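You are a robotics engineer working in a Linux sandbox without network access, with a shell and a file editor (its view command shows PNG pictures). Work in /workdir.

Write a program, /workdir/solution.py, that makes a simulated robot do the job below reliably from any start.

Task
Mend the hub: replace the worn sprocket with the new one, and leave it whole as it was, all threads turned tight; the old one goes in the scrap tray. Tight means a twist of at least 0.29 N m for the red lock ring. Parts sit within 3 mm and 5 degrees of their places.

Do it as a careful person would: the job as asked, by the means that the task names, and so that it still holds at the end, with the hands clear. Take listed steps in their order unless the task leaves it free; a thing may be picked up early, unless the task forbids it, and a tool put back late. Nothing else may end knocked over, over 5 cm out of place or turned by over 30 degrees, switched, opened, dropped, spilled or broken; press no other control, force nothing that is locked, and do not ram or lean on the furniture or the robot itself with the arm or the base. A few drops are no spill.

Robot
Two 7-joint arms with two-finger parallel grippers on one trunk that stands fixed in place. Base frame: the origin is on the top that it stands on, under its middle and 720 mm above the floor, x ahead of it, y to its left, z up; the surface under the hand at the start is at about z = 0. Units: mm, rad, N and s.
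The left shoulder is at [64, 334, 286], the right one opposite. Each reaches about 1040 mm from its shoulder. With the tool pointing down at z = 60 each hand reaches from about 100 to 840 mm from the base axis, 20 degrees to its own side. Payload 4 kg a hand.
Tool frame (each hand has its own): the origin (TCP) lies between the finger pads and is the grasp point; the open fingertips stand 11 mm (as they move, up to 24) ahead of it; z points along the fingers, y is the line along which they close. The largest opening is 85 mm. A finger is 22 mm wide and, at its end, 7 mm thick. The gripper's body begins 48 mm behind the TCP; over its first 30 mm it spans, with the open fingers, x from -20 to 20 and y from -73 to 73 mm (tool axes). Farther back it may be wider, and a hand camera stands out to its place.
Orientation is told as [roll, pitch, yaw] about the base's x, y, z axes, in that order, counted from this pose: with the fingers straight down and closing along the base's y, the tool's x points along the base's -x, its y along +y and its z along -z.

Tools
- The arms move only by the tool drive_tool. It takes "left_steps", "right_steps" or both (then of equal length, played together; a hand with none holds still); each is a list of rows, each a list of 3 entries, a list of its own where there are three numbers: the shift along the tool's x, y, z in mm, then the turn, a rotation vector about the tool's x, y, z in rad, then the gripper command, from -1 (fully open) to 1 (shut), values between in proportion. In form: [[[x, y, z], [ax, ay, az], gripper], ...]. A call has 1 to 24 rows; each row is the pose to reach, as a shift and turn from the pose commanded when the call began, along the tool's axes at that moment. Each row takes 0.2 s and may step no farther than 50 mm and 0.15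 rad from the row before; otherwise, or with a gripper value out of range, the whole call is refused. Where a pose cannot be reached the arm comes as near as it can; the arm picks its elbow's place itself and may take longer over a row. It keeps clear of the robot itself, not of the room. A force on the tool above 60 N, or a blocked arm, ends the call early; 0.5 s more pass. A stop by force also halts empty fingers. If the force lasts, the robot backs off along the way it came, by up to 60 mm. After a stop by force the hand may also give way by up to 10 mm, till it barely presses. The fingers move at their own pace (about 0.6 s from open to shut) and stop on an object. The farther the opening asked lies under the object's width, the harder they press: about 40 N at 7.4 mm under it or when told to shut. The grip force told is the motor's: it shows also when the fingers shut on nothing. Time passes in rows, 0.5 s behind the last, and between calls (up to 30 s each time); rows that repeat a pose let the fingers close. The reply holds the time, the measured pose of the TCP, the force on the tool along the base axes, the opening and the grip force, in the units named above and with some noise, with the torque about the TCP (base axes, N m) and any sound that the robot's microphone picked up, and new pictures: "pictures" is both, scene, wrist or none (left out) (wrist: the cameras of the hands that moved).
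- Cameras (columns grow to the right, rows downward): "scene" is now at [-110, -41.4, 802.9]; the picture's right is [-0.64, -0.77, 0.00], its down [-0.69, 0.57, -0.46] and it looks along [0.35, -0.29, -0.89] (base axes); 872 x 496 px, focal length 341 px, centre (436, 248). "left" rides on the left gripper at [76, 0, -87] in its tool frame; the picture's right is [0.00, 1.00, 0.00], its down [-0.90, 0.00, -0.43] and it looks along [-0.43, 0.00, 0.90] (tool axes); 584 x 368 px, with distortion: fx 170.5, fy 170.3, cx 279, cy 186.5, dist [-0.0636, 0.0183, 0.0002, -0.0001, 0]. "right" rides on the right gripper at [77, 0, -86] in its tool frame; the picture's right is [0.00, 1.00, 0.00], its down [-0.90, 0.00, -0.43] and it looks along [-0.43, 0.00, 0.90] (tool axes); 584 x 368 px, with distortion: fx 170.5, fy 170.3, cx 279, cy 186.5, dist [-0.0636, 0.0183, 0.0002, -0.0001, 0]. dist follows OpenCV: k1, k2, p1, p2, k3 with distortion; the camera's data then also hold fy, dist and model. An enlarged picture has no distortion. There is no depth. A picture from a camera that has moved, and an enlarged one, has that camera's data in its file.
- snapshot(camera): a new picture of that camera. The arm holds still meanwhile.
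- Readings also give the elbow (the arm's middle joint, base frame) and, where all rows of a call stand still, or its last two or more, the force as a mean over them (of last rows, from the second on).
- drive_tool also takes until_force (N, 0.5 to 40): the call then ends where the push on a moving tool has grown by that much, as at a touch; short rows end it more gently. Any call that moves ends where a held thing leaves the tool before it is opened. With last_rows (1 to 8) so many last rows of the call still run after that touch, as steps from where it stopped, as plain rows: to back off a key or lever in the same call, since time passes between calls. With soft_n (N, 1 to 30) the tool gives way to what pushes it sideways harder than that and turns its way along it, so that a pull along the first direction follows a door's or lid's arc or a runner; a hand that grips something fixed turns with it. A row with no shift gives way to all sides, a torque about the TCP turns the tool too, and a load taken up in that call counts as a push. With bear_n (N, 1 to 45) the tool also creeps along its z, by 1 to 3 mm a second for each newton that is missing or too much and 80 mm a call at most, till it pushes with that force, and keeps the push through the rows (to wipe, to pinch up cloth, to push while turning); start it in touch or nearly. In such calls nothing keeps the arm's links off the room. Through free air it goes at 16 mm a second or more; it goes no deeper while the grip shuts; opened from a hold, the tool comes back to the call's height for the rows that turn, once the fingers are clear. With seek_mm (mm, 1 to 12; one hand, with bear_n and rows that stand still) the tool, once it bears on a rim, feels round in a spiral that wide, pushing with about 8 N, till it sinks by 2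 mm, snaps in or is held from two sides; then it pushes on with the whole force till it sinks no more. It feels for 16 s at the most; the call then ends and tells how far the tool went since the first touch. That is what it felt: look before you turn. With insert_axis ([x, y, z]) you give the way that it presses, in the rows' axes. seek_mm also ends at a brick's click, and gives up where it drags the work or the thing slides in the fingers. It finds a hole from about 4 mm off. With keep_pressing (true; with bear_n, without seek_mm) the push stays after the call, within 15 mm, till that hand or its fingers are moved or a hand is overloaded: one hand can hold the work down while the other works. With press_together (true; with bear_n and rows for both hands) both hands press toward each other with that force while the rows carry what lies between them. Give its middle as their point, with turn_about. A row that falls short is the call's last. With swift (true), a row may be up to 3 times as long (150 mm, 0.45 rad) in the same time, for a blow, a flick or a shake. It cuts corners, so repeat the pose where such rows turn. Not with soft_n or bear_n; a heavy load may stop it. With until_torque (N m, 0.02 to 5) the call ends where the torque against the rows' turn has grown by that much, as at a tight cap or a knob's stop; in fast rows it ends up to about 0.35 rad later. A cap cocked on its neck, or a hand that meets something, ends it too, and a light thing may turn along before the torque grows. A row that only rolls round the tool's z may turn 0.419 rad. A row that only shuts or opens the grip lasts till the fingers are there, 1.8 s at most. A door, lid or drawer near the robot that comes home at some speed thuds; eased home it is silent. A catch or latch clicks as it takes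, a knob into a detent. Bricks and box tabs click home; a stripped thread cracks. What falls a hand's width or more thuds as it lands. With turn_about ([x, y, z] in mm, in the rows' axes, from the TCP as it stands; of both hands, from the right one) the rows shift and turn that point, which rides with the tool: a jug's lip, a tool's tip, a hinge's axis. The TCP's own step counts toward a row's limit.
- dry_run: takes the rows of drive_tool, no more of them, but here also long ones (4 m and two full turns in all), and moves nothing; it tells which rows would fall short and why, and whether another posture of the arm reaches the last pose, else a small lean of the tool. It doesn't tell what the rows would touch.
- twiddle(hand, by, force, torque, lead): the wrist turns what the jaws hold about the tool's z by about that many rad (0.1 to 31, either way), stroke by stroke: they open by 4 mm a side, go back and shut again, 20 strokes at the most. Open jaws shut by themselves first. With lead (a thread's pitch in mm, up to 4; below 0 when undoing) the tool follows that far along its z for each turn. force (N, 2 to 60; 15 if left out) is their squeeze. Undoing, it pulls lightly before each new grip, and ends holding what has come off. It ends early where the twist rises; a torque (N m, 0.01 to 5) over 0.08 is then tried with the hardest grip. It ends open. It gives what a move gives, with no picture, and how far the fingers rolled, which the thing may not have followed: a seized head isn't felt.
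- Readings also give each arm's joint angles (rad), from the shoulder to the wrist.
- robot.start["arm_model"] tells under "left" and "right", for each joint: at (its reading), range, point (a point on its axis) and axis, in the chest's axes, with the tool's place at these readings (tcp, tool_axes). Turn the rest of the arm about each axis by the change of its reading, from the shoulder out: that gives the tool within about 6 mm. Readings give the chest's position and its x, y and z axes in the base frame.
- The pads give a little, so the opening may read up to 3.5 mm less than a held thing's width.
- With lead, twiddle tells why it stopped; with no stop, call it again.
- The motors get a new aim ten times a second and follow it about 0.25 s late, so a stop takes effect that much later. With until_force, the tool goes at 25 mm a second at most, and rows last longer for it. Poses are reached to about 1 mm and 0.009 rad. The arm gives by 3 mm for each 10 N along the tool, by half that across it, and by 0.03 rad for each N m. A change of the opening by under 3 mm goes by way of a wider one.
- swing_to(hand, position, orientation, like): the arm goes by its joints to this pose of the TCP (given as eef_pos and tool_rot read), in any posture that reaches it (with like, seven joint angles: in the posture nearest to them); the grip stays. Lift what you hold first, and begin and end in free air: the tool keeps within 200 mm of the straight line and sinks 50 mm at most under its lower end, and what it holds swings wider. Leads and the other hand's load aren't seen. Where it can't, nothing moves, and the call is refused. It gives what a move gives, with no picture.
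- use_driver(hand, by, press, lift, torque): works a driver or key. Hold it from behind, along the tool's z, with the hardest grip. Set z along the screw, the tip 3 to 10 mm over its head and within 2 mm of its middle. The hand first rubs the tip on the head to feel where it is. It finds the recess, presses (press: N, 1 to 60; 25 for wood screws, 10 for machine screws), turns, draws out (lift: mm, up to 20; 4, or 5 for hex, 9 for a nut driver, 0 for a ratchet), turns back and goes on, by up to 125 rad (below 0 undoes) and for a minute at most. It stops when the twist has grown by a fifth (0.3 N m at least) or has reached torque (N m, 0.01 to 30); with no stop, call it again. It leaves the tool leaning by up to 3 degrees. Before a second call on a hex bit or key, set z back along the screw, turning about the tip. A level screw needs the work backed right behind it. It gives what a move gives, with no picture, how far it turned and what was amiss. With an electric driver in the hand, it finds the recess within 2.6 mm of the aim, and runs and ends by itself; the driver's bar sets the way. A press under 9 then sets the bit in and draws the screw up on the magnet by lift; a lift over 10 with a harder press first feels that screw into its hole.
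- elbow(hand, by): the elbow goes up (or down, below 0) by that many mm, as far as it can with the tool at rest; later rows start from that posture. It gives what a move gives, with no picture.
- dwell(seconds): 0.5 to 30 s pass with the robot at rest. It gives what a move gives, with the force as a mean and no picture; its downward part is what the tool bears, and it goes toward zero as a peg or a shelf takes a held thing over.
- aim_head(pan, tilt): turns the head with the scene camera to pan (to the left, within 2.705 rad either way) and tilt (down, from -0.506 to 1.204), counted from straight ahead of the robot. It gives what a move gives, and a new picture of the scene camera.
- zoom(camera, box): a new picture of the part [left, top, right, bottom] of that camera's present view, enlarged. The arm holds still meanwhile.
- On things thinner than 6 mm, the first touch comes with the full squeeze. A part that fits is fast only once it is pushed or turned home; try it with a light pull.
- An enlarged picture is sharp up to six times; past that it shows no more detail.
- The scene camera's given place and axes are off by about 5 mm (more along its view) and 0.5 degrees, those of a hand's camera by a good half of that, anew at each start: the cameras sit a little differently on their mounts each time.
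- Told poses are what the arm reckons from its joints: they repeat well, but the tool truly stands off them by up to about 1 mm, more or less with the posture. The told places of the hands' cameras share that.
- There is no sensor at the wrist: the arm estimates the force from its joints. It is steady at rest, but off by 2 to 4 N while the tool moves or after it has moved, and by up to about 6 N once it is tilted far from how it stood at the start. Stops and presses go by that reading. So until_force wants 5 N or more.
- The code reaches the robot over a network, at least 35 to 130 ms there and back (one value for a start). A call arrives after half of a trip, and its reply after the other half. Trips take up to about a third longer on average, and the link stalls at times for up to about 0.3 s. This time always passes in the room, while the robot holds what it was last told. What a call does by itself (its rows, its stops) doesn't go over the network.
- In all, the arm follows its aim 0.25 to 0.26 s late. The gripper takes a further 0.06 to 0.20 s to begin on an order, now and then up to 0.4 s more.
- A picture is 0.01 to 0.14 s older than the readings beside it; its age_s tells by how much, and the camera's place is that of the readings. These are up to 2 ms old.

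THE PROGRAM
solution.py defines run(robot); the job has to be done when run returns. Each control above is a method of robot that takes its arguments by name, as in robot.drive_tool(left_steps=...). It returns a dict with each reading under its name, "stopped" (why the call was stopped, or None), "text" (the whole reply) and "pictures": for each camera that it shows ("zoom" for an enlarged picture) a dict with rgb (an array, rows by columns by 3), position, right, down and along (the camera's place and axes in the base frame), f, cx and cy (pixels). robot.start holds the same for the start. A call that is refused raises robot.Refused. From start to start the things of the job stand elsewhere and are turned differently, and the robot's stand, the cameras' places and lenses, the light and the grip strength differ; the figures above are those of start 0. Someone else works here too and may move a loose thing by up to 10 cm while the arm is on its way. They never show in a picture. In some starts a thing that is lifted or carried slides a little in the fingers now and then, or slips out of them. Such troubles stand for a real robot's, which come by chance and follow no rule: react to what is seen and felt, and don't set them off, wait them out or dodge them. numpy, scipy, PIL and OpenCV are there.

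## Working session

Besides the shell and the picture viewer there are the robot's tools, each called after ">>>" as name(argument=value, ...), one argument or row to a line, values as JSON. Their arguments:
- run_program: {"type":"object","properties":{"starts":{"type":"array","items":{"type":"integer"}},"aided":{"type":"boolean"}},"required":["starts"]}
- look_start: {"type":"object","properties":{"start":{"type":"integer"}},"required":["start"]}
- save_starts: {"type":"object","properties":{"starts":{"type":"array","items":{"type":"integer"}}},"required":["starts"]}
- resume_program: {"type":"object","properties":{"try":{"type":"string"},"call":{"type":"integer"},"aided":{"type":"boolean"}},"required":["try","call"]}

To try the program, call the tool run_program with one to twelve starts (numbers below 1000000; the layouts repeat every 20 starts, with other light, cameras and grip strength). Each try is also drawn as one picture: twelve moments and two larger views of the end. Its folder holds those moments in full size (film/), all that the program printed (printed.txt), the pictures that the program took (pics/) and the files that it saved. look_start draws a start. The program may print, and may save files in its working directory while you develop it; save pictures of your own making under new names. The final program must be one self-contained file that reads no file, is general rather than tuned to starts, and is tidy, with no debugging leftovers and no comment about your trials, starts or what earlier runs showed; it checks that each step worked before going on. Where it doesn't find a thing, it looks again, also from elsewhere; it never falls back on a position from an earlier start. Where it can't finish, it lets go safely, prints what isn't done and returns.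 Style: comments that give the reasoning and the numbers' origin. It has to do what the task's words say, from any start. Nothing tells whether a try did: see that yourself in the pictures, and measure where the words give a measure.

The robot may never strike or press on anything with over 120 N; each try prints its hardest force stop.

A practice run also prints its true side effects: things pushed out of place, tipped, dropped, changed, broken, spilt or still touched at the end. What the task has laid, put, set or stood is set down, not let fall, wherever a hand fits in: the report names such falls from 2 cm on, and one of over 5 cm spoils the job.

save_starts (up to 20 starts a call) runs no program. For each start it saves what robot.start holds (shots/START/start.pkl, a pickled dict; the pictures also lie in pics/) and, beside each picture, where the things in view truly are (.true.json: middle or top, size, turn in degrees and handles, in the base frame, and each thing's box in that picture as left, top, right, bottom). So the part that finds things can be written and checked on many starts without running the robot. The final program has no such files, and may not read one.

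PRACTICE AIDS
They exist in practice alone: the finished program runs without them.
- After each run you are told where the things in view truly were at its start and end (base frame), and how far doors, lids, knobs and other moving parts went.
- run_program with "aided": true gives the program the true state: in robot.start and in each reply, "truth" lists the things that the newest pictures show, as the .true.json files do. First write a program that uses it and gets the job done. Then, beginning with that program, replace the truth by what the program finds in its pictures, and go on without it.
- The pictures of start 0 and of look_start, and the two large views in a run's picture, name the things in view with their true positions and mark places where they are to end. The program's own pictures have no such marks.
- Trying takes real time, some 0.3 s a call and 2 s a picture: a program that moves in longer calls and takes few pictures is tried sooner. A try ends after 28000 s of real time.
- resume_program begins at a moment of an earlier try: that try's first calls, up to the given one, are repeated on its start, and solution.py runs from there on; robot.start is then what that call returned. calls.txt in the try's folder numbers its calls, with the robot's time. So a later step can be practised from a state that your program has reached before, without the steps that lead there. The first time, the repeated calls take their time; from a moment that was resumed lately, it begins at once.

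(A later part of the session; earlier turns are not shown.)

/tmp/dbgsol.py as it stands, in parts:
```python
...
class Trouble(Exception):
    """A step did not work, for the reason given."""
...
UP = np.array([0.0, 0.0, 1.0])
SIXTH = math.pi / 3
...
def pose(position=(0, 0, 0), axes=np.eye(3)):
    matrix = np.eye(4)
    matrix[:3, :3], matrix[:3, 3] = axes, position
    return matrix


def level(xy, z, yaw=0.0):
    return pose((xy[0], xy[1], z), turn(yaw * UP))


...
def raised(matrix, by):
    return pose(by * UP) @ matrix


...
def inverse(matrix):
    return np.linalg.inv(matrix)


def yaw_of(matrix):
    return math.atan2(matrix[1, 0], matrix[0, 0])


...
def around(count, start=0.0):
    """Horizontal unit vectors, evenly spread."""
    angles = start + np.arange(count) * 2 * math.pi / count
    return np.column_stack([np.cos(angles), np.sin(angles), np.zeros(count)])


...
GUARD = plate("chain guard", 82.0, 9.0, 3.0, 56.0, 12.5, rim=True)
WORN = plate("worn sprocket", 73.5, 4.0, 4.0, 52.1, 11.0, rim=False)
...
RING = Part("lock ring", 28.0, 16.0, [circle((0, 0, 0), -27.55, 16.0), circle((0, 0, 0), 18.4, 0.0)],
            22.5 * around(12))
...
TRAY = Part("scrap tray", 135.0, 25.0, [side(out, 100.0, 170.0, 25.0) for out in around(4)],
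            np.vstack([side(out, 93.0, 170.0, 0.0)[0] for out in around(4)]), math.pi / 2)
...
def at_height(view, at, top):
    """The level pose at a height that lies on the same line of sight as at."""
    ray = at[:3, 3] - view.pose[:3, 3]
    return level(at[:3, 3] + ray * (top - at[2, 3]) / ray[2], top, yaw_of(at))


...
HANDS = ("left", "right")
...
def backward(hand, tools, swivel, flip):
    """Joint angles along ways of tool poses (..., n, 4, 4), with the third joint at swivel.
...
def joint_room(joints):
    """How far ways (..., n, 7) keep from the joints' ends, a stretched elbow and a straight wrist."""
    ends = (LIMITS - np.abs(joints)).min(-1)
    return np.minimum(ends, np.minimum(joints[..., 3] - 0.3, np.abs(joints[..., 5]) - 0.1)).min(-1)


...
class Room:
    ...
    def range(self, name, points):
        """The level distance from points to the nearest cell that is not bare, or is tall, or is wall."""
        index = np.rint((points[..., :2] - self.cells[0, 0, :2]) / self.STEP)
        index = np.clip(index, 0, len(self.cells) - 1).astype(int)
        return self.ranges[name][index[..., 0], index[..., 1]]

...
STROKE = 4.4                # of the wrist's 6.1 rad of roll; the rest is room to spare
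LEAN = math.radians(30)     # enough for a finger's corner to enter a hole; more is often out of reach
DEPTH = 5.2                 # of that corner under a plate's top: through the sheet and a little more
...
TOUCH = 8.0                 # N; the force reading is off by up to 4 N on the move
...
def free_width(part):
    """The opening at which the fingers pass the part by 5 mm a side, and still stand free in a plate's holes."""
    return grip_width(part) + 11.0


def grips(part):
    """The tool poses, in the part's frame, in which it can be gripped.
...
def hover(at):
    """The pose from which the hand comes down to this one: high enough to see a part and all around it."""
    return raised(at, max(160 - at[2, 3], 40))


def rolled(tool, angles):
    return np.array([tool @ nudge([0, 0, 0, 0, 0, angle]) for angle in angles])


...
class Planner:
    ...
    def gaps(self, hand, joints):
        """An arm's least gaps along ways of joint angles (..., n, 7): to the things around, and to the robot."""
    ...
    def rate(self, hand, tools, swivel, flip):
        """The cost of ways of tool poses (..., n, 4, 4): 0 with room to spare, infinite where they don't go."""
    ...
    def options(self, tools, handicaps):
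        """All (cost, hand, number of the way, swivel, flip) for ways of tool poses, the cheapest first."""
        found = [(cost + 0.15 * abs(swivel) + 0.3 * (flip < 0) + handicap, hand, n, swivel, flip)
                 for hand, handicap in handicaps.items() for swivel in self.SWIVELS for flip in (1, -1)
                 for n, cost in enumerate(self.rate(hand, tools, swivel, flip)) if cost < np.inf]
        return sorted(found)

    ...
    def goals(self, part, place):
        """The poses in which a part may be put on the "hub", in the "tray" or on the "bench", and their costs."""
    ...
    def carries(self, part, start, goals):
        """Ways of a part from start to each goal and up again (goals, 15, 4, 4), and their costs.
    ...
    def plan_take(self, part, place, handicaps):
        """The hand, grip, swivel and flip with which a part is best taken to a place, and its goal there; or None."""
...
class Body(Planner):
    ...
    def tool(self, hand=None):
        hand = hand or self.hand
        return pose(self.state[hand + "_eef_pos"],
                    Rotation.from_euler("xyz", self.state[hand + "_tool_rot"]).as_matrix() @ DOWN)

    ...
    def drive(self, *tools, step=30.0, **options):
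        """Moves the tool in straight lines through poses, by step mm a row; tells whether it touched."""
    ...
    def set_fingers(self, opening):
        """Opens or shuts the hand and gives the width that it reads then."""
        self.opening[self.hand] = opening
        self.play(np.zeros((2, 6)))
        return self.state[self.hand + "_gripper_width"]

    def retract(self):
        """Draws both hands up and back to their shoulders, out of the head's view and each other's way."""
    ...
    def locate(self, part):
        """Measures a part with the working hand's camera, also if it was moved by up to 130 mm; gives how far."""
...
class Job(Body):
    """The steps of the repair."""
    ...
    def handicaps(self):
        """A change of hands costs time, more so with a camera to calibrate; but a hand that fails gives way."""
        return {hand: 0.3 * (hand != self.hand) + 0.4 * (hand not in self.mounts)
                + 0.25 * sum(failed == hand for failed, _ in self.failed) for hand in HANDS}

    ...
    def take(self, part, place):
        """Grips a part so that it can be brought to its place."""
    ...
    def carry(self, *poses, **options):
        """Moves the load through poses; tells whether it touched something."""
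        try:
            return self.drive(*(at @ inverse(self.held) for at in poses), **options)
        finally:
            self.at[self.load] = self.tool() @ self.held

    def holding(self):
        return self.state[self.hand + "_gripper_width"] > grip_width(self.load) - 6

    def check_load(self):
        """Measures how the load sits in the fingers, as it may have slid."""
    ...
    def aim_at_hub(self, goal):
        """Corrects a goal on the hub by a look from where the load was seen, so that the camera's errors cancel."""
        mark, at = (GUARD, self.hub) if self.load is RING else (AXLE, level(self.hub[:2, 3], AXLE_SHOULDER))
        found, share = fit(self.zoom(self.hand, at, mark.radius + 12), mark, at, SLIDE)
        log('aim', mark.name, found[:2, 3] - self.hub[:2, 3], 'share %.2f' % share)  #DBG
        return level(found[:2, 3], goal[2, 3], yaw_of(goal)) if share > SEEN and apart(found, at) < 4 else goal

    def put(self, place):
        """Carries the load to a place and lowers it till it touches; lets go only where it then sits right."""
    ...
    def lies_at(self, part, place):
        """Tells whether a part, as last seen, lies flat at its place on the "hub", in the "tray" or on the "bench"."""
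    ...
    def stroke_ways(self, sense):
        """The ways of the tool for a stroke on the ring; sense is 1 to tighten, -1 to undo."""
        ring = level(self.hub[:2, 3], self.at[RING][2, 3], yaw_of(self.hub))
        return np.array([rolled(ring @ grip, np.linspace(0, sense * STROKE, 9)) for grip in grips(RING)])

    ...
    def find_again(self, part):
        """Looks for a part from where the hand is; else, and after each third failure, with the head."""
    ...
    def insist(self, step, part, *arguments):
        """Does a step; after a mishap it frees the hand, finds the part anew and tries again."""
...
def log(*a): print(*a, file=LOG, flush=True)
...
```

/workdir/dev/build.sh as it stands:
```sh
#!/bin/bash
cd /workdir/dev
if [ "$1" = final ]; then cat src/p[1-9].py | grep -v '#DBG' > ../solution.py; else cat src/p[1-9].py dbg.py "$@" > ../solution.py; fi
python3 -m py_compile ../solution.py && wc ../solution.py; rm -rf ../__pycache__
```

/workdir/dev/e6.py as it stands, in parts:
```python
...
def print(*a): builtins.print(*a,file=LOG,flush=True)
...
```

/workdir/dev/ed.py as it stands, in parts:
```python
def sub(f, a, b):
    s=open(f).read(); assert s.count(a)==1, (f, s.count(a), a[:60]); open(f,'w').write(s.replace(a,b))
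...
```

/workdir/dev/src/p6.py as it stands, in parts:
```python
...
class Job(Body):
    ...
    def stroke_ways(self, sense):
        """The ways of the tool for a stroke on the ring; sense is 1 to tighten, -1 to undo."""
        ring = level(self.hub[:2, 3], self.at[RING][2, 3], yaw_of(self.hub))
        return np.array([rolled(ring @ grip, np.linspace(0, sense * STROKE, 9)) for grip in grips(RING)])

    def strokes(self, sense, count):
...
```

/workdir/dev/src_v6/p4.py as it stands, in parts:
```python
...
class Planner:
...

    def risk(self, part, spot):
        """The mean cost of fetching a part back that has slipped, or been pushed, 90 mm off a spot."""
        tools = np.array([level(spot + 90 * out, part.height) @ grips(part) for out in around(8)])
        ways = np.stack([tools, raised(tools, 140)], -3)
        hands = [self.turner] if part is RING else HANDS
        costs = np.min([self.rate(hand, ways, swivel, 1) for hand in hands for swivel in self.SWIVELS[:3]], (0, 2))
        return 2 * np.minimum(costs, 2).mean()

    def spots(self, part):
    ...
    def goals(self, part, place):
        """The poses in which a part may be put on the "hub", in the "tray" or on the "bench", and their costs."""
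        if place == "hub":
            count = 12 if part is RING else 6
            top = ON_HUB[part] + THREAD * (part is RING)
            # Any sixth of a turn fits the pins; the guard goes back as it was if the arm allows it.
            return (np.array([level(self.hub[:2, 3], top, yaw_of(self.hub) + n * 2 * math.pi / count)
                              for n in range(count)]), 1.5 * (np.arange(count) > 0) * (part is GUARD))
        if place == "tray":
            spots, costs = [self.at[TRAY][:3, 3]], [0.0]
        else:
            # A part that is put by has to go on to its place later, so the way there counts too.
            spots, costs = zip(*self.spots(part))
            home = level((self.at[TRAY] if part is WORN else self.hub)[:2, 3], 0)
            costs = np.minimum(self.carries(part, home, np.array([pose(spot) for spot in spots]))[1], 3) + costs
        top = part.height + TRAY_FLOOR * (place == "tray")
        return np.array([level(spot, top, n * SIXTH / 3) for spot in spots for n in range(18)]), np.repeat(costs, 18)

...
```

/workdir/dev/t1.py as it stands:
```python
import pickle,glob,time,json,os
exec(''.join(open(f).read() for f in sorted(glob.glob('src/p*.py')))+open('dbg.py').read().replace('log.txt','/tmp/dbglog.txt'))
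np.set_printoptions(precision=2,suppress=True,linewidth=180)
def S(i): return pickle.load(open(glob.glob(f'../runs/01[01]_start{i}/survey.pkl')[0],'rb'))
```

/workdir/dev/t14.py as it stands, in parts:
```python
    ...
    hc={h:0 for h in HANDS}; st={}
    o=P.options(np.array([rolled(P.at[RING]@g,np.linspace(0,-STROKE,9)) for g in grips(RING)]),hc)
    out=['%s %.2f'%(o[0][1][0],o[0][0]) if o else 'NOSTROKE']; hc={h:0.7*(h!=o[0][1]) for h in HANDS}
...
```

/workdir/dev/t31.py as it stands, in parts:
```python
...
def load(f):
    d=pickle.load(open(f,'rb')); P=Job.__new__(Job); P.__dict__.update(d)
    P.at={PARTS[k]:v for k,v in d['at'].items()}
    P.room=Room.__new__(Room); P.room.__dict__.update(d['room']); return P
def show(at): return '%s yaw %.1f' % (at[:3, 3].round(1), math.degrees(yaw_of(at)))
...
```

```bash
cd /workdir/dev; python3 t30.py 030 031 032 034 035 038; cat > t32.py <<'E'
import re,glob,sys,math,numpy as np
from scipy.spatial.transform import Rotation
DOWN=np.diag([-1.,1,-1])
def parse(l):
    m=re.match(r'   #\d+ \S+ drive (\d+) (\w) \[([^\]]*)\] \[([^\]]*)\] F \[([^\]]*)\].* w (\S+) (\S+)',l)
    f=lambda s:np.array(s.split(','),float)
    return f(m[3]),Rotation.from_euler('xyz',f(m[4])).as_matrix()@DOWN,f(m[5]),float(m[6]),float(m[7])
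reach=lambda o:math.sqrt(57.5**2-(o/2-5.5)**2)-33
rows={}
for f in sorted(sum([glob.glob('/workdir/runs/%s_*/log.txt'%n) for n in sys.argv[1:]],[])):
    L=open(f).read().split('\n')
    for i,l in enumerate(L):
        if l.startswith('width') and 'ring' not in l and i+7<len(L) and L[i+1].startswith('way'):
            part=' '.join(l.split()[1:3])
            try: p0=parse(L[i-1])[0]; p,R,F,w,g=parse(L[i+2])
            except Exception: continue
            for k in range(i+3,i+7):
                mm=re.match(r'load .*? \[([^\]]*)\] yaw (\S+) tilt \[([^\]]*)\]',L[k])
                if mm:
                    c=np.array(mm[1].split(),float); t=np.radians(np.array(mm[3].split(),float)); n=np.r_[t,math.sqrt(1-t@t)]
                    far=R[:,2]*[1,1,0]; far/=np.linalg.norm(far); side=np.cross([0,0,1],far)
                    cs=[p+R@[x,0,reach(w)] for x in(-11,11)]; q=min(cs,key=lambda v:v[2])-c
                    rows.setdefault((part,'hub' if p0[2]>65 else 'low'),[]).append([q@far,q@side,q@n,np.degrees(t@far[:2]),w,g]); break
np.set_printoptions(precision=2,suppress=True,linewidth=200)
for k,v in sorted(rows.items()):
    v=np.array(v); u=v[abs(v[:,3])<3]; print(k,len(v),len(u),'corner far/side/up, tilt, w, g',np.median(u,0),u.std(0), 'tilt pct',np.percentile(v[:,3],[10,50,75,90,97]))
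E
python3 t32.py 030 031 032 034 035 038
```

```text
('chain guard', 'hub') 71
  mean [ 0.27  0.04  1.48  0.51 -0.48 33.38  0.9  -0.07] 
  sd   [0.81 0.65 0.47 1.45 1.64 4.86 3.37 0.25]
('chain guard', 'low') 79
  mean [-0.06  0.23  1.39  0.12 -0.01 33.61  1.51 -0.06] 
  sd   [0.34 0.41 0.63 0.78 0.86 4.8  4.89 0.25]
('new sprocket', 'hub') 1
  mean [-1.23  0.44  1.4  -2.54  1.32 34.4    nan   nan] 
  sd   [ 0.  0.  0.  0.  0.  0. nan nan]
('new sprocket', 'low') 77
  mean [ 0.06  0.16  1.6   0.06  0.08 33.83  0.9  -0.06] 
  sd   [0.37 0.33 0.6  0.9  0.95 4.94 4.65 1.18]
('worn sprocket', 'hub') 92
  mean [ 0.89 -0.2   1.97  1.15 -0.04 32.91  8.17  0.01] 
  sd   [0.86 0.76 0.61 1.59 1.58 4.75 8.22 0.43]
    ok 40 [ 0.5  -0.29  1.79  0.57 -0.34 34.07  0.77 -0.02] [0.56 0.68 0.64 1.2  1.71 5.12 0.48 0.23]
    mid 29 [ 0.85 -0.11  1.92  1.19  0.08 32.88  8.99  0.04] [0.87 0.85 0.43 1.88 1.49 4.58 5.19 0.61]
    lost 23 [ 1.62 -0.14  2.33  2.12  0.34 30.94 20.     nan] [0.82 0.75 0.6  1.28 1.35 3.49 0.    nan]
[-3.  0.  0.  0.  0.  0.  0.  0.  0.  0.  0.  0.  0.  0.  0.  0.  1.  1.  1.  1.  1.  1.  1.  1.  1.  1.  1.  1.  1.  1.  1.  1.  1.  1.  1.  1.  2.  2.  2.  2.  2.  3.  3.  4.  4.  5.  5.  5.  5.
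  6.  7.  7.  7.  8.  8.  8. 10. 10. 10. 10. 11. 12. 13. 15. 16. 16. 17. 18. 19. 20. 20. 20. 20. 20. 20. 20. 20. 20. 20. 20. 20. 20. 20. 20. 20. 20. 20. 20. 20. 20. 20. 20.]
('worn sprocket', 'low') 2
  mean [-0.07  0.14  0.6   0.45 -0.33 28.85  1.37 -1.73] 
  sd   [0.4  0.39 0.2  0.32 0.46 1.55 1.36 1.59]
('chain guard', 'hub') 69 67 corner far/side/up, tilt, w, g [-29.9   -0.01  -4.18   0.22  72.    33.5 ] [0.69 0.74 0.48 0.57 0.13 4.95] tilt pct [-0.07  0.22  0.39  0.54  2.87]
('chain guard', 'low') 73 71 corner far/side/up, tilt, w, g [-29.77   0.18  -4.11   0.14  72.    33.8 ] [0.9  0.77 1.59 0.31 0.09 4.84] tilt pct [-0.11  0.14  0.26  0.41  1.07]
('new sprocket', 'low') 72 72 corner far/side/up, tilt, w, g [-27.54   0.06  -4.72  -0.17  68.    33.4 ] [0.89 0.76 2.54 1.21 0.33 6.08] tilt pct [-1.61 -0.17  0.53  1.9   2.1 ]
('worn sprocket', 'hub') 69 40 corner far/side/up, tilt, w, g [-27.47  -0.43  -3.94   0.69  68.    33.55] [0.72 0.73 0.51 0.48 0.1  5.18] tilt pct [ 0.31  1.3   7.02 12.14 17.28]
('worn sprocket', 'low') 2 1 corner far/side/up, tilt, w, g [-27.9    0.69  -4.28   0.01  68.    28.  ] [0. 0. 0. 0. 0. 0.] tilt pct [0.37 1.81 2.7  3.24 3.49]/workdir/dev/t30.py:25: RuntimeWarning: Mean of empty slice
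  v=np.array(v); print(k,len(v)); print('  mean',np.nanmean(v,0),'\n  sd  ',np.nanstd(v,0))
numpy/lib/_nanfunctions_impl.py:2015: RuntimeWarning: Degrees of freedom <= 0 for slice.
  var = nanvar(a, axis=axis, dtype=dtype, out=out, ddof=ddof,
/workdir/dev/t30.py:28: RuntimeWarning: Mean of empty slice
  print('   ',name,m.sum(),np.nanmean(v[m],0),np.nanstd(v[m],0))
```

```bash
cd /workdir/dev; cat ed.py; cat > /tmp/e.py <<'E'
from ed import *
sub('p6', '''        """The ways of the tool for a stroke on the ring; sense is 1 to tighten, -1 to undo."""
        ring = level(self.hub[:2, 3], self.at[RING][2, 3], yaw_of(self.hub))
        return np.array([rolled(ring @ grip, np.linspace(0, sense * STROKE, 9)) for grip in grips(RING)])
''', '''        """The ways of the tool for a stroke on the ring and up from it; sense is 1 to tighten, -1 to undo."""
        ring = level(self.hub[:2, 3], self.at[RING][2, 3], yaw_of(self.hub))
        ways = [rolled(ring @ grip, np.linspace(0, sense * STROKE, 9)) for grip in grips(RING)]
        return np.array([[*way, hover(ring) @ inverse(ring) @ way[-1]] for way in ways])
''')
sub('p4', '''    def risk(self, part, spot):
        """The mean cost of fetching a part back that has slipped, or been pushed, 90 mm off a spot."""
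        tools = np.array([level(spot + 90 * out, part.height) @ grips(part) for out in around(8)])
        ways = np.stack([tools, raised(tools, 140)], -3)
        hands = [self.turner] if part is RING else HANDS
        costs = np.min([self.rate(hand, ways, swivel, 1) for hand in hands for swivel in self.SWIVELS[:3]], (0, 2))
        return 2 * np.minimum(costs, 2).mean()
''', '''    def access(self, part, places, hands=HANDS):
        """The least costs (hands, places) of gripping a part in some poses, and of rising from there."""
        ways = np.array([[[at @ grip, hover(at) @ grip] for grip in grips(part)] for at in places])
        return np.min([[self.rate(hand, ways, swivel, 1) for hand in hands] for swivel in self.SWIVELS[:3]], (0, 3))

    def risk(self, part, spot):
        """The mean cost of fetching a part back that has slipped, or been pushed, 90 mm off a spot."""
        places = [level(spot + 90 * out, part.height) for out in around(8)]
        return 2 * np.minimum(self.access(part, places, [self.turner] if part is RING else HANDS).min(0), 2).mean()
''')
sub('p4', '''            # A part that is put by has to go on to its place later, so the way there counts too.
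            spots, costs = zip(*self.spots(part))
            home = level((self.at[TRAY] if part is WORN else self.hub)[:2, 3], 0)
            costs = np.minimum(self.carries(part, home, np.array([pose(spot) for spot in spots]))[1], 3) + costs
''', '''            # A part that is put by has to go on to its place later: that takes a way, and a hand that gets at both.
            spots, costs = zip(*self.spots(part))
            homes = self.goals(part, "tray" if part is WORN else "hub")[0][:3]
            places = np.array([level(spot, part.height) for spot in spots])
            onward = self.carries(part, level(homes[0, :2, 3], 0), places)[1]
            stranded = np.isinf(self.access(part, places) + self.access(part, homes).min(1, keepdims=True)).all(0)
            costs = np.minimum(onward, 3) + 3 * stranded + costs
''')
E
cp -r src src_v6b 2>/dev/null; PYTHONPATH=. python3 /tmp/e.py; cat mk.sh; head -20 t2.py; sed -i 's/np.array(\[rolled(P.at\[RING\]@g,np.linspace(0,-STROKE,9)) for g in grips(RING)\])/Job.stroke_ways(P,-1)/' t14.py
```

```text
def sub(f, a, b):
    s=open(f).read(); assert s.count(a)==1, (f, s.count(a), a[:60]); open(f,'w').write(s.replace(a,b))
def between(f, start, end, new):
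    s=open(f).read(); i=s.index(start); j=s.index(end, i) if end else len(s); open(f,'w').write(s[:i]+new+s[j:])
#!/bin/bash
cat /workdir/dev/lib.py "$@" > /workdir/solution.py
from t1 import *
from PIL import Image
def load(f):
    p=json.load(open(f.replace('.png','.json'))); p['rgb']=np.array(Image.open(f).convert('RGB')); return p
def draw(v,part,at,s=2):
    im=cv2.resize(v.rgb.clip(0,255).astype(np.uint8),None,fx=s,fy=s,interpolation=cv2.INTER_CUBIC)
    e=find_edges(v,part,at,3.0); m=np.abs(misfit(v,v.pose,at,e))<e[3]
    for p,ok,w in zip(v.project(apply(at,e[0])),m,e[3]):
        cv2.circle(im,tuple(np.int32(p*s)),1,(0,255,0) if ok and w>.5 else (255,0,255),-1)
    return im
def mont(ims,cols,f='/tmp/a.png'):
    h=max(i.shape[0] for i in ims); w=max(i.shape[1] for i in ims)
    M=np.zeros((h*((len(ims)+cols-1)//cols),w*cols,3),np.uint8)
    for j,i in enumerate(ims): M[h*(j//cols):h*(j//cols)+i.shape[0],w*(j%cols):w*(j%cols)+i.shape[1]]=i
    im=Image.fromarray(M)
    if im.width>1800: im=im.resize((1800,im.height*1800//im.width),Image.LANCZOS)
    im.save(f)
def desc(b): return '%s yaw %.1f tilt %s'%(b[:3,3],math.degrees(wrap(yaw_of(b),SIXTH)),np.degrees(b[:2,2]))
SEQ=[(GUARD,71),(GUARD,71),(GUARD,71),(GUARD,71),(GUARD,71),(GUARD,116),(GUARD,9),(WORN,62),(WORN,62),(WORN,115),(WORN,8),(AXLE,82),(AXLE,82),(NEW,23),(NEW,23),(NEW,115),(NEW,93),(NEW,62),(GUARD,9),(GUARD,9),(GUARD,116),(GUARD,103),(GUARD,71),(RING,16),(RING,16),(RING,118)]
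if __name__=='__main__':Traceback (most recent call last):
  File "/tmp/e.py", line 2, in <module>
    sub('p6', '''        """The ways of the tool for a stroke on the ring; sense is 1 to tighten, -1 to undo."""
    ~~~^^^^^^^^^^^^^^^^^^^^^^^^^^^^^^^^^^^^^^^^^^^^^^^^^^^^^^^^^^^^^^^^^^^^^^^^^^^^^^^^^^^^^^^^^^^^^^^^^^^^^^^^^
            ring = level(self.hub[:2, 3], self.at[RING][2, 3], yaw_of(self.hub))
            ^^^^^^^^^^^^^^^^^^^^^^^^^^^^^^^^^^^^^^^^^^^^^^^^^^^^^^^^^^^^^^^^^^^^
    ...<4 lines>...
            return np.array([[*way, hover(ring) @ inverse(ring) @ way[-1]] for way in ways])
            ^^^^^^^^^^^^^^^^^^^^^^^^^^^^^^^^^^^^^^^^^^^^^^^^^^^^^^^^^^^^^^^^^^^^^^^^^^^^^^^^
    ''')
    ^^^^
  File "/workdir/dev/ed.py", line 2, in sub
    s=open(f).read(); assert s.count(a)==1, (f, s.count(a), a[:60]); open(f,'w').write(s.replace(a,b))
      ~~~~^^^
FileNotFoundError: [Errno 2] No such file or directory: 'p6'
```

```bash
cd /workdir/dev; rm -rf src_v6b; sed -i "s/sub('p6'/sub('src\/p6.py'/; s/sub('p4'/sub('src\/p4.py'/" /tmp/e.py; PYTHONPATH=. python3 /tmp/e.py; head -8 t1.py; (for i in 20 24 28 32 36; do python3 t14.py $i $((i+1)) $((i+2)) $((i+3)) > /tmp/sim_$i.txt 2>&1 & done; wait); cat /tmp/sim_2[048].txt /tmp/sim_3[26].txt | cut -c1-330; nproc
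```

```text
import pickle,glob,time,json,os
exec(''.join(open(f).read() for f in sorted(glob.glob('src/p*.py')))+open('dbg.py').read().replace('log.txt','/tmp/dbglog.txt'))
np.set_printoptions(precision=2,suppress=True,linewidth=180)
def S(i): return pickle.load(open(glob.glob(f'../runs/01[01]_start{i}/survey.pkl')[0],'rb'))
20 [255. -90.] l 0.00 | lo L 0.0+ r011 j0.42 c122,138 @251(420,100)k0.0 T14 | ch L -0.5+ r011 j0.46 c79,176 @336(320,240)k0.0 T11 | wo R -0.5+ r011 j0.39 c55,149 | ne R 0.0+ r011 j0.38 c79,84 | ch R 0.0+ r011 j0.40 c79,70 | lo R -0.5+ r011 j0.29 c122,71
21 [605. 148.] l 0.00 | lo L 0.0+ r011 j0.73 c134,262 @213(620,360)k0.1 T7 | ch L 0.0+ r011 j0.37 c79,245 @257(460,360)k0.0 T6 | wo L 0.0+ r012 j0.36 c55,83 | ne L 0.0+ r012 j0.42 c83,272 | ch L 0.0+ r011 j0.37 c79,245 | lo L 0.0+ r011 j0.73 c134,262
22 [ 215. -142.] l 0.00 | lo L 0.0+ r011 j0.42 c93,94 @481(480,260)k0.0 T12 | ch L 0.0+ r013 j0.57 c55,148 @302(420,80)k0.1 T8 | wo L 0.0+ r013 j0.38 c46,92 | ne L -0.5+ r012 j0.32 c58,126 | ch L 0.0+ r013 j0.57 c55,148 | lo L 0.0+ r013 j0.42 c93,94
23 [220.  52.] r 0.00 | lo R 0.0+ r011 j0.29 c111,79 @467(440,-360)k0.1 T16 | ch L -0.5+ r011 j0.38 c79,152 @342(320,380)k0.0 T6 | wo L -0.5+ r011 j0.42 c55,36 | ne L 0.0+ r111 j0.37 c47,156 | ch L -0.5+ r011 j0.40 c79,152 | lo R 0.0+ r011 j0.29 c100,67
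24 [265.   8.] l 0.00 | lo L 0.0+ r011 j0.16 c47,128 @529(400,520)k0.1 T24 | ch R 0.0+ r011 j0.31 c61,83 @491(540,-400)k0.0 T12 | wo L 0.0+ r011 j0.45 c50,75 | ne R -0.5+ r012 j0.32 c83,89 | ch R 0.0+ r014 j0.31 c61,83 | lo L 0.5+ r012 j0.16 c57,128
25 [300. 358.] l 0.74 | lo L 0.0+ r011 j0.08 c68,118 @422(480,740)k0.0 T25 | ch L -0.5+ r011 j0.45 c69,170 @426(620,640)k0.0 T6 | wo R -1.0+ r013 j0.26 c55,33 | ne L -0.5+ r011 j0.42 c75,168 | ch L -0.5+ r013 j0.42 c69,169 | lo L 0.0+ r011 j0.09 c76,139
26 [600. 145.] l 0.00 | lo L 0.0+ r011 j0.59 c134,262 @238(560,380)k0.0 T7 | ch L 0.0+ r011 j0.42 c79,274 @297(840,320)k0.0 T7 | wo L 0.0+ r012 j0.36 c55,84 | ne L -0.5+ r011 j0.42 c83,235 | ch L 0.0+ r012 j0.42 c79,271 | lo L 0.0+ r011 j0.59 c134,262
27 [498.  90.] l 0.00 | lo L 0.0+ r011 j0.52 c109,228 @215(600,280)k0.0 T4 | ch L 0.0+ r011 j0.32 c79,247 @213(400,280)k0.0 T3 | wo L -0.5+ r011 j0.64 c47,177 | ne L 0.0+ r011 j0.75 c83,271 | ch L 0.0+ r011 j0.32 c79,248 | lo L 0.0+ r011 j0.52 c109,224
28 [ 252. -102.] l 0.00 | lo L 0.0+ r011 j0.34 c134,139 @211(360,80)k0.1 T15 | ch L 0.0+ r011 j0.48 c55,175 @360(500,160)k0.0 T6 | wo L -0.5+ r013 j0.46 c49,80 | ne L -0.5+ r011 j0.41 c83,116 | ch L 0.0+ r013 j0.48 c55,175 | lo L 0.0+ r011 j0.34 c134,141
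29 [550.  85.] l 0.00 | lo L 0.0+ r011 j0.45 c123,207 @251(640,320)k0.0 T8 | ch L 0.0+ r011 j0.39 c79,273 @223(440,280)k0.0 T8 | wo L -0.5+ r011 j0.63 c48,163 | ne L 0.0+ r011 j0.68 c83,273 | ch L 0.0+ r011 j0.39 c79,273 | lo L 0.0+ r011 j0.45 c123,207
30 [555. 138.] l 0.00 | lo L 0.0+ r011 j0.41 c104,244 @212(620,340)k0.0 T7 | ch L 0.0+ r011 j0.37 c79,279 @223(460,340)k0.0 T6 | wo L 0.0+ r012 j0.29 c53,52 | ne L 0.0+ r111 j0.35 c83,269 | ch L 0.0+ r011 j0.37 c79,278 | lo L 0.0+ r011 j0.41 c104,244
31 [590.  95.] l 0.00 | lo L 0.0+ r011 j0.45 c105,255 @242(500,320)k0.0 T5 | ch L 0.0+ r011 j0.36 c79,268 @279(800,280)k0.0 T8 | wo L 0.0+ r012 j0.46 c55,57 | ne L 0.0+ r111 j0.61 c83,116 | ch L 0.0+ r011 j0.47 c79,115 | lo L 0.0+ r011 j0.45 c105,255
32 [ 220. -155.] l 0.00 | lo L 0.0+ r011 j0.33 c77,121 @246(340,60)k0.2 T14 | ch L 0.0+ r011 j0.35 c58,157 @407(420,200)k0.0 T6 | wo L 0.5+ r013 j0.33 c41,50 | ne L -0.5+ r012 j0.35 c55,107 | ch L 0.0+ r013 j0.35 c58,157 | lo L 0.0+ r011 j0.33 c77,121
33 [562. 148.] l 0.00 | lo L 0.0+ r011 j0.68 c125,256 @235(600,380)k0.0 T7 | ch L 0.0+ r011 j0.38 c79,272 @293(800,320)k0.0 T5 | wo R 0.0+ r012 j0.52 c55,101 | ne L 0.5+ r012 j0.48 c83,201 | ch L 0.0+ r011 j0.38 c79,270 | lo L 0.0+ r011 j0.68 c125,256
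34 [262. -95.] l 0.00 | lo L 0.0+ r011 j0.41 c66,146 @438(520,260)k0.1 T13 | ch L -0.5+ r013 j0.51 c76,183 @426(360,320)k0.0 T9 | wo L 0.5+ r011 j0.25 c40,83 | ne L 0.0+ r012 j0.39 c74,181 | ch L -0.5+ r011 j0.55 c76,183 | lo L 0.0+ r013 j0.41 c66,148
35 [255. -92.] l 0.00 | lo L 0.0+ r011 j0.38 c55,139 @435(480,280)k0.0 T10 | ch L -0.5+ r014 j0.40 c48,176 @503(360,400)k0.0 T8 | wo R -0.5+ r011 j0.38 c54,148 | ne R 0.0+ r111 j0.38 c50,123 | ch L -0.5+ r011 j0.44 c48,176 | lo L 0.0+ r014 j0.38 c55,125
36 [612.  95.] l 0.00 | lo L 0.0+ r011 j0.45 c107,257 @243(520,320)k0.0 T7 | ch L 0.0+ r011 j0.49 c76,151 @293(840,280)k0.0 T8 | wo L 0.0+ r011 j0.51 c55,75 | ne L -0.5+ r111 j0.49 c83,224 | ch L 0.0+ r011 j0.61 c76,141 | lo L 0.0+ r011 j0.45 c107,257
37 [605. 150.] l 0.12 | lo L 0.0+ r011 j0.73 c60,263 @210(620,360)k0.1 T7 | ch L 0.0+ r011 j0.37 c79,245 @255(460,360)k0.0 T8 | wo L 0.0+ r011 j0.27 c55,229 | ne L 0.0+ r011 j0.36 c83,281 | ch L 0.0+ r011 j0.37 c79,245 | lo L 0.0+ r011 j0.73 c60,262
38 [210. -50.] l 0.00 | lo L 0.0+ r011 j0.39 c61,91 @498(520,340)k0.0 T13 | ch L -0.5+ r014 j0.54 c73,132 @308(360,220)k0.1 T8 | wo L 0.5+ r011 j0.30 c33,59 | ne L -0.5+ r012 j0.40 c71,55 | ch L -0.5+ r011 j0.54 c73,132 | lo L 0.0+ r014 j0.39 c66,80
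39 [252. -98.] l 0.00 | lo L 0.0+ r011 j0.46 c83,138 @418(500,240)k0.0 T11 | ch L -0.5+ r013 j0.47 c70,174 @474(380,360)k0.0 T8 | wo R -0.5+ r011 j0.29 c50,128 | ne R -0.5+ r014 j0.34 c62,113 | ch L -0.5+ r011 j0.51 c70,174 | lo L 0.0+ r013 j0.46 c83,140
2
```

```bash
cd /workdir/dev; cat > t33.py <<'E'
from t31 import *
import time
for s in (425,485):
    import glob
    P=load(sorted(glob.glob(f'/workdir/runs/038_start{s}/state_*take_ring_hub.pkl'))[0])
    for k in range(3):
        t=time.process_time(); pl=P.plan_take(RING,'hub',P.handicaps())
        if pl: print(s,'hub by',pl[0]); break
        pl=P.plan_take(RING,'bench',P.handicaps()); print(s,'bench by',pl[0],show(pl[-1]),'%.1f s'%(time.process_time()-t)); P.at[RING]=pl[-1]
    P=load(sorted(glob.glob(f'/workdir/runs/038_start{s}/state_01*.pkl'))[0])
    print([ (round(o[0],2),o[1]) for o in P.options(P.stroke_ways(-1),dict(left=0,right=0))][:3])
E
python3 t33.py
cat > lift.py <<'E'

_grips = grips
BIAS = 0.8
def grips(part):
    if part is RING: return _grips(part)
    return [level((0, 0), 0, n * SIXTH) @ pose(((0.8 - BIAS) * DEPTH / math.tan(2 * LEAN), 0, 0)) @ _grips(part)[0] for n in range(6)]

def trial(self, variant):
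    global BIAS
    BIAS = 0.8 if variant == 0 else 0.6
    self.take(WORN, 'tray')
    before = self.at[WORN]; moved = self.tool()[:3, 3] - self.aim[:3, 3]
    far = self.tool()[:3, 2] * [1, 1, 0]; far /= np.linalg.norm(far); sd = np.cross(UP, far)
    shift = np.zeros(3)
    if variant >= 2:
        self.check_load()
        found = at_height(self.lenses_zoom, self.at[WORN], self.at[WORN][2, 3])
        axle = self.aim_at_hub(level(self.hub[:2, 3], 62, yaw_of(before)))
        shift = (axle[:3, 3] - found[:3, 3]) * [1, 1, 0]
        self.at[WORN] = level(found[:2, 3], 62, yaw_of(before)); self.held = inverse(self.tool()) @ self.at[WORN]
    want = pose(shift) @ self.tool()
    if variant in (1, 2):
        self.drive(want)
        stop = self.drive(raised(want, 38), step=5, until_force=25)
    elif variant == 3:
        self.drive(raised(want, 1.5))
        miss = (want[:3, 3] - self.tool()[:3, 3]) * [1, 1, 0]
        self.drive(pose(miss) @ raised(want, 3))
        stop = self.drive(pose(miss) @ raised(want, 38), step=5, until_force=25)
    else:
        stop = self.drive(raised(want, 38), step=5, until_force=25)
    end = self.tool()[:3, 3] - want[:3, 3]
    info = 'moved %.1f %.1f %.1f shift %.1f %.1f end %.1f %.1f grip %.0f' % (moved @ far, moved @ sd, moved[2], shift @ far, shift @ sd, end @ far, end @ sd, self.state[self.hand + '_gripper_force'])
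    self.at[WORN] = self.tool() @ self.held
    if stop:
        log('TRIAL', variant, self.hand, 'stuck', info); raise Trouble('stuck')
    self.check_load()
    log('TRIAL', variant, self.hand, '%.1f' % math.degrees(self.at[WORN][:3, 2] @ far), info)
    self.put('hub')
    self.locate(WORN)

_zoom = Job.zoom
def zoom(self, *a):
    self.lenses_zoom = _zoom(self, *a); return self.lenses_zoom
Job.zoom = zoom

def run(robot):
    job = Job(robot); job.retract()
    job.insist(job.survey, None); job.insist(job.move, RING, RING, 'bench'); job.insist(job.move, GUARD, GUARD, 'bench')
    first = int(abs(job.hub[0, 3] * 100)) % 4
    for n in range(16):
        job.failed = []
        try:
            if not job.lies_at(WORN, 'hub'): job.insist(job.move, WORN, WORN, 'hub')
            trial(job, (first + n) % 4)
        except Trouble as t:
            log('TRIAL', (first + n) % 4, job.hand, 'trouble', str(t)[:70])
            with contextlib.suppress(Trouble):
                if job.load and job.holding(): job.carry(level(job.hub[:2, 3], 60, yaw_of(job.at[WORN])), step=3, until_force=TOUCH)
            with contextlib.suppress(Trouble):
                job.load = None; job.set_fingers(free_width(WORN)); job.drive(raised(job.aim, max(160 - job.aim[2, 3], 0)), step=10, until_force=25)
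            job.find_again(WORN)
E
./build.sh lift.py
```

```text
425 bench by right [285.6 -20.5  16. ] yaw -120.0 8.3 s
425 bench by right [285.6 -20.5  16. ] yaw -120.0 5.1 s
425 bench by right [285.6 -20.5  16. ] yaw -120.0 5.0 s
[(np.float64(1.01), 'left'), (np.float64(1.01), 'left'), (np.float64(1.09), 'left')]
485 bench by right [297.4 -20.   16. ] yaw -140.0 7.1 s
485 bench by right [297.4 -20.   16. ] yaw -140.0 4.6 s
485 bench by right [297.4 -20.   16. ] yaw -140.0 4.4 s
[(np.float64(0.87), 'left'), (np.float64(0.87), 'left'), (np.float64(0.94), 'left')]
 1493 10504 80270 ../solution.py
```

```bash
cd /workdir/dev; cat > t34.py <<'E'
from t31 import *
P=load('/workdir/runs/038_start425/state_10_take_ring_hub.pkl')
spots,costs=zip(*P.spots(RING)); places=np.array([level(s,16) for s in spots]); homes=P.goals(RING,'hub')[0][:3]
print(P.access(RING,homes)); A=P.access(RING,places)
for s,c,a,pl in zip(spots,costs,A.T,places):
    if np.isfinite(a[1]):
        P.at[RING]=pl; plan=P.plan_take(RING,'hub',P.handicaps()); print(s[:2].round(),'%.2f'%c,a,plan and plan[0])
E
python3 t34.py
```

```text
[[0.73 0.73 0.73]
 [ inf  inf  inf]]
[326.  19.] 2.40 [0.06 0.06] None
[-74. 259.] 4.49 [ inf 1.34] None
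[366. -21.] 2.30 [0.05 0.05] None
[286. -21.] 1.40 [1.9 0. ] None
[-74. 319.] 4.56 [ inf 2.59] None
[326. -61.] 1.42 [1.85 0.  ] None
[246. -61.] 1.84 [ inf 0.09] None
[-94. 199.] 4.27 [ inf 1.34] None
[406. -61.] 2.08 [0. 0.] None
[-134.  259.] 4.76 [inf 1.7] None
[-94. 139.] 4.05 [0.95 3.17] None
[186. -81.] 3.15 [ inf 0.46] None
[466. -61.] 2.47 [0.04 0.04] None
[ 286. -101.] 1.95 [ inf 0.12] None
[ 366. -101.] 1.38 [0.62 0.  ] None
[526. -41.] 3.06 [0.3 0.3] None
[-154.  199.] 4.48 [0.82 3.48] None
[ 226. -121.] 2.93 [inf 0.6] None
[ 426. -121.] 1.44 [0. 0.] None
[ 326. -141.] 2.03 [3.44 0.1 ] None
[ 506. -101.] 2.87 [0. 0.] None
[ 266. -161.] 3.02 [ inf 0.61] None
[ 386. -161.] 1.56 [0.61 0.  ] None
[586. -41.] 4.47 [0.11 0.24] None
[ 306. -201.] 2.79 [ inf 0.48] None
[-214.  179.] 4.42 [0.23 2.8 ] None
[ 366. -221.] 2.84 [2.48 0.11] None
```

```bash
cd /workdir/dev; cat > t35.py <<'E'
from t31 import *
P=load('/workdir/runs/038_start425/state_10_take_ring_hub.pkl')
for xy in ((406,-61),(326,19),(286,-21)):
    P.at[RING]=level(xy,16)
    goals,gc=P.goals(RING,'hub'); ways,wc=P.carries(RING,P.at[RING],goals); print(xy,wc.min())
    for sw in P.SWIVELS:
        g=grips(RING)[3]; k=wc.argmin()
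        j=backward('left',ways[k]@g,sw,1); print('  ',sw,joint_room(j[:,None]).round(2),*[x.round() for x in P.gaps('left',j[:,None])],sep='\n      ') if sw in(0,-1) else 0
t=P.room.ranges['tall']==0; c=P.room.cells[t]; 
lab,n=ndimage.label(t)
for i in range(1,n+1): c=P.room.cells[lab==i]; print(c.min(0),c.max(0))
E
python3 t35.py
```

```text
(406, -61) inf
  
      0.0
      [0.63 0.72 0.65 0.58 0.51 0.45 0.39 0.31 0.23 0.23 0.17 0.12 0.09 0.06 0.18]
      [ 63.  65.  34.   5. -23. -27. -47. -47. -37. -25. -25.  11.  33.  33.  33.]
      [ 64.  60.  75.  94. 113. 134. 158. 183. 200. 174. 151. 132. 118. 117. 117.]
  
      -1.0
      [0.96 0.93 0.84 0.72 0.61 0.5  0.4  0.31 0.23 0.23 0.17 0.12 0.09 0.06 0.18]
      [ 63.  65.  34.   5. -23. -27. -47. -47. -37. -25. -25.  11.  33.  33.  33.]
      [124. 102. 107. 118. 134. 155. 179. 206. 200. 174. 151. 132. 118. 117. 117.]
(326, 19) inf
  
      0.0
      [0.38 0.49 0.44 0.4  0.34 0.27 0.21 0.17 0.19 0.15 0.12 0.1  0.09 0.06 0.18]
      [ 41.  41.  19.  -3. -23. -33. -30. -30. -25. -15.  -3.  17.  33.  33.  33.]
      [ 76.  74.  94. 114. 136. 158. 181. 176. 159. 144. 132. 123. 118. 117. 117.]
  
      -1.0
      [0.55 0.57 0.49 0.41 0.34 0.27 0.21 0.17 0.19 0.15 0.12 0.1  0.09 0.06 0.18]
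      [ 41.  41.  19.  -3. -23. -33. -30. -30. -25. -15.  -3.  17.  33.  33.  33.]
      [109.  86. 106. 128. 151. 176. 194. 176. 159. 144. 132. 123. 118. 117. 117.]
(286, -21) 0.6015076458470643
  
      0.0
      [0.4  0.51 0.45 0.4  0.34 0.27 0.2  0.15 0.17 0.13 0.1  0.09 0.09 0.06 0.18]
      [ 97.  97.  76.  44.  19.  -9. -23. -13. -22.  -8.  11.  32.  51.  51.  53.]
      [ 40.  30.  56.  83. 108. 134. 160. 162. 142. 125. 113. 106. 104. 103. 103.]
  
      -1.0
      [0.57 0.6  0.51 0.42 0.34 0.27 0.2  0.15 0.17 0.13 0.1  0.09 0.09 0.06 0.18]
      [ 97.  97.  76.  44.  19.  -9. -23. -13. -22.  -8.  11.  32.  51.  51.  53.]
      [ 69.  40.  64.  89. 117. 146. 176. 162. 142. 125. 113. 106. 104. 103. 103.]
[325.58  39.49   0.  ] [1095.58  529.49    0.  ]
```

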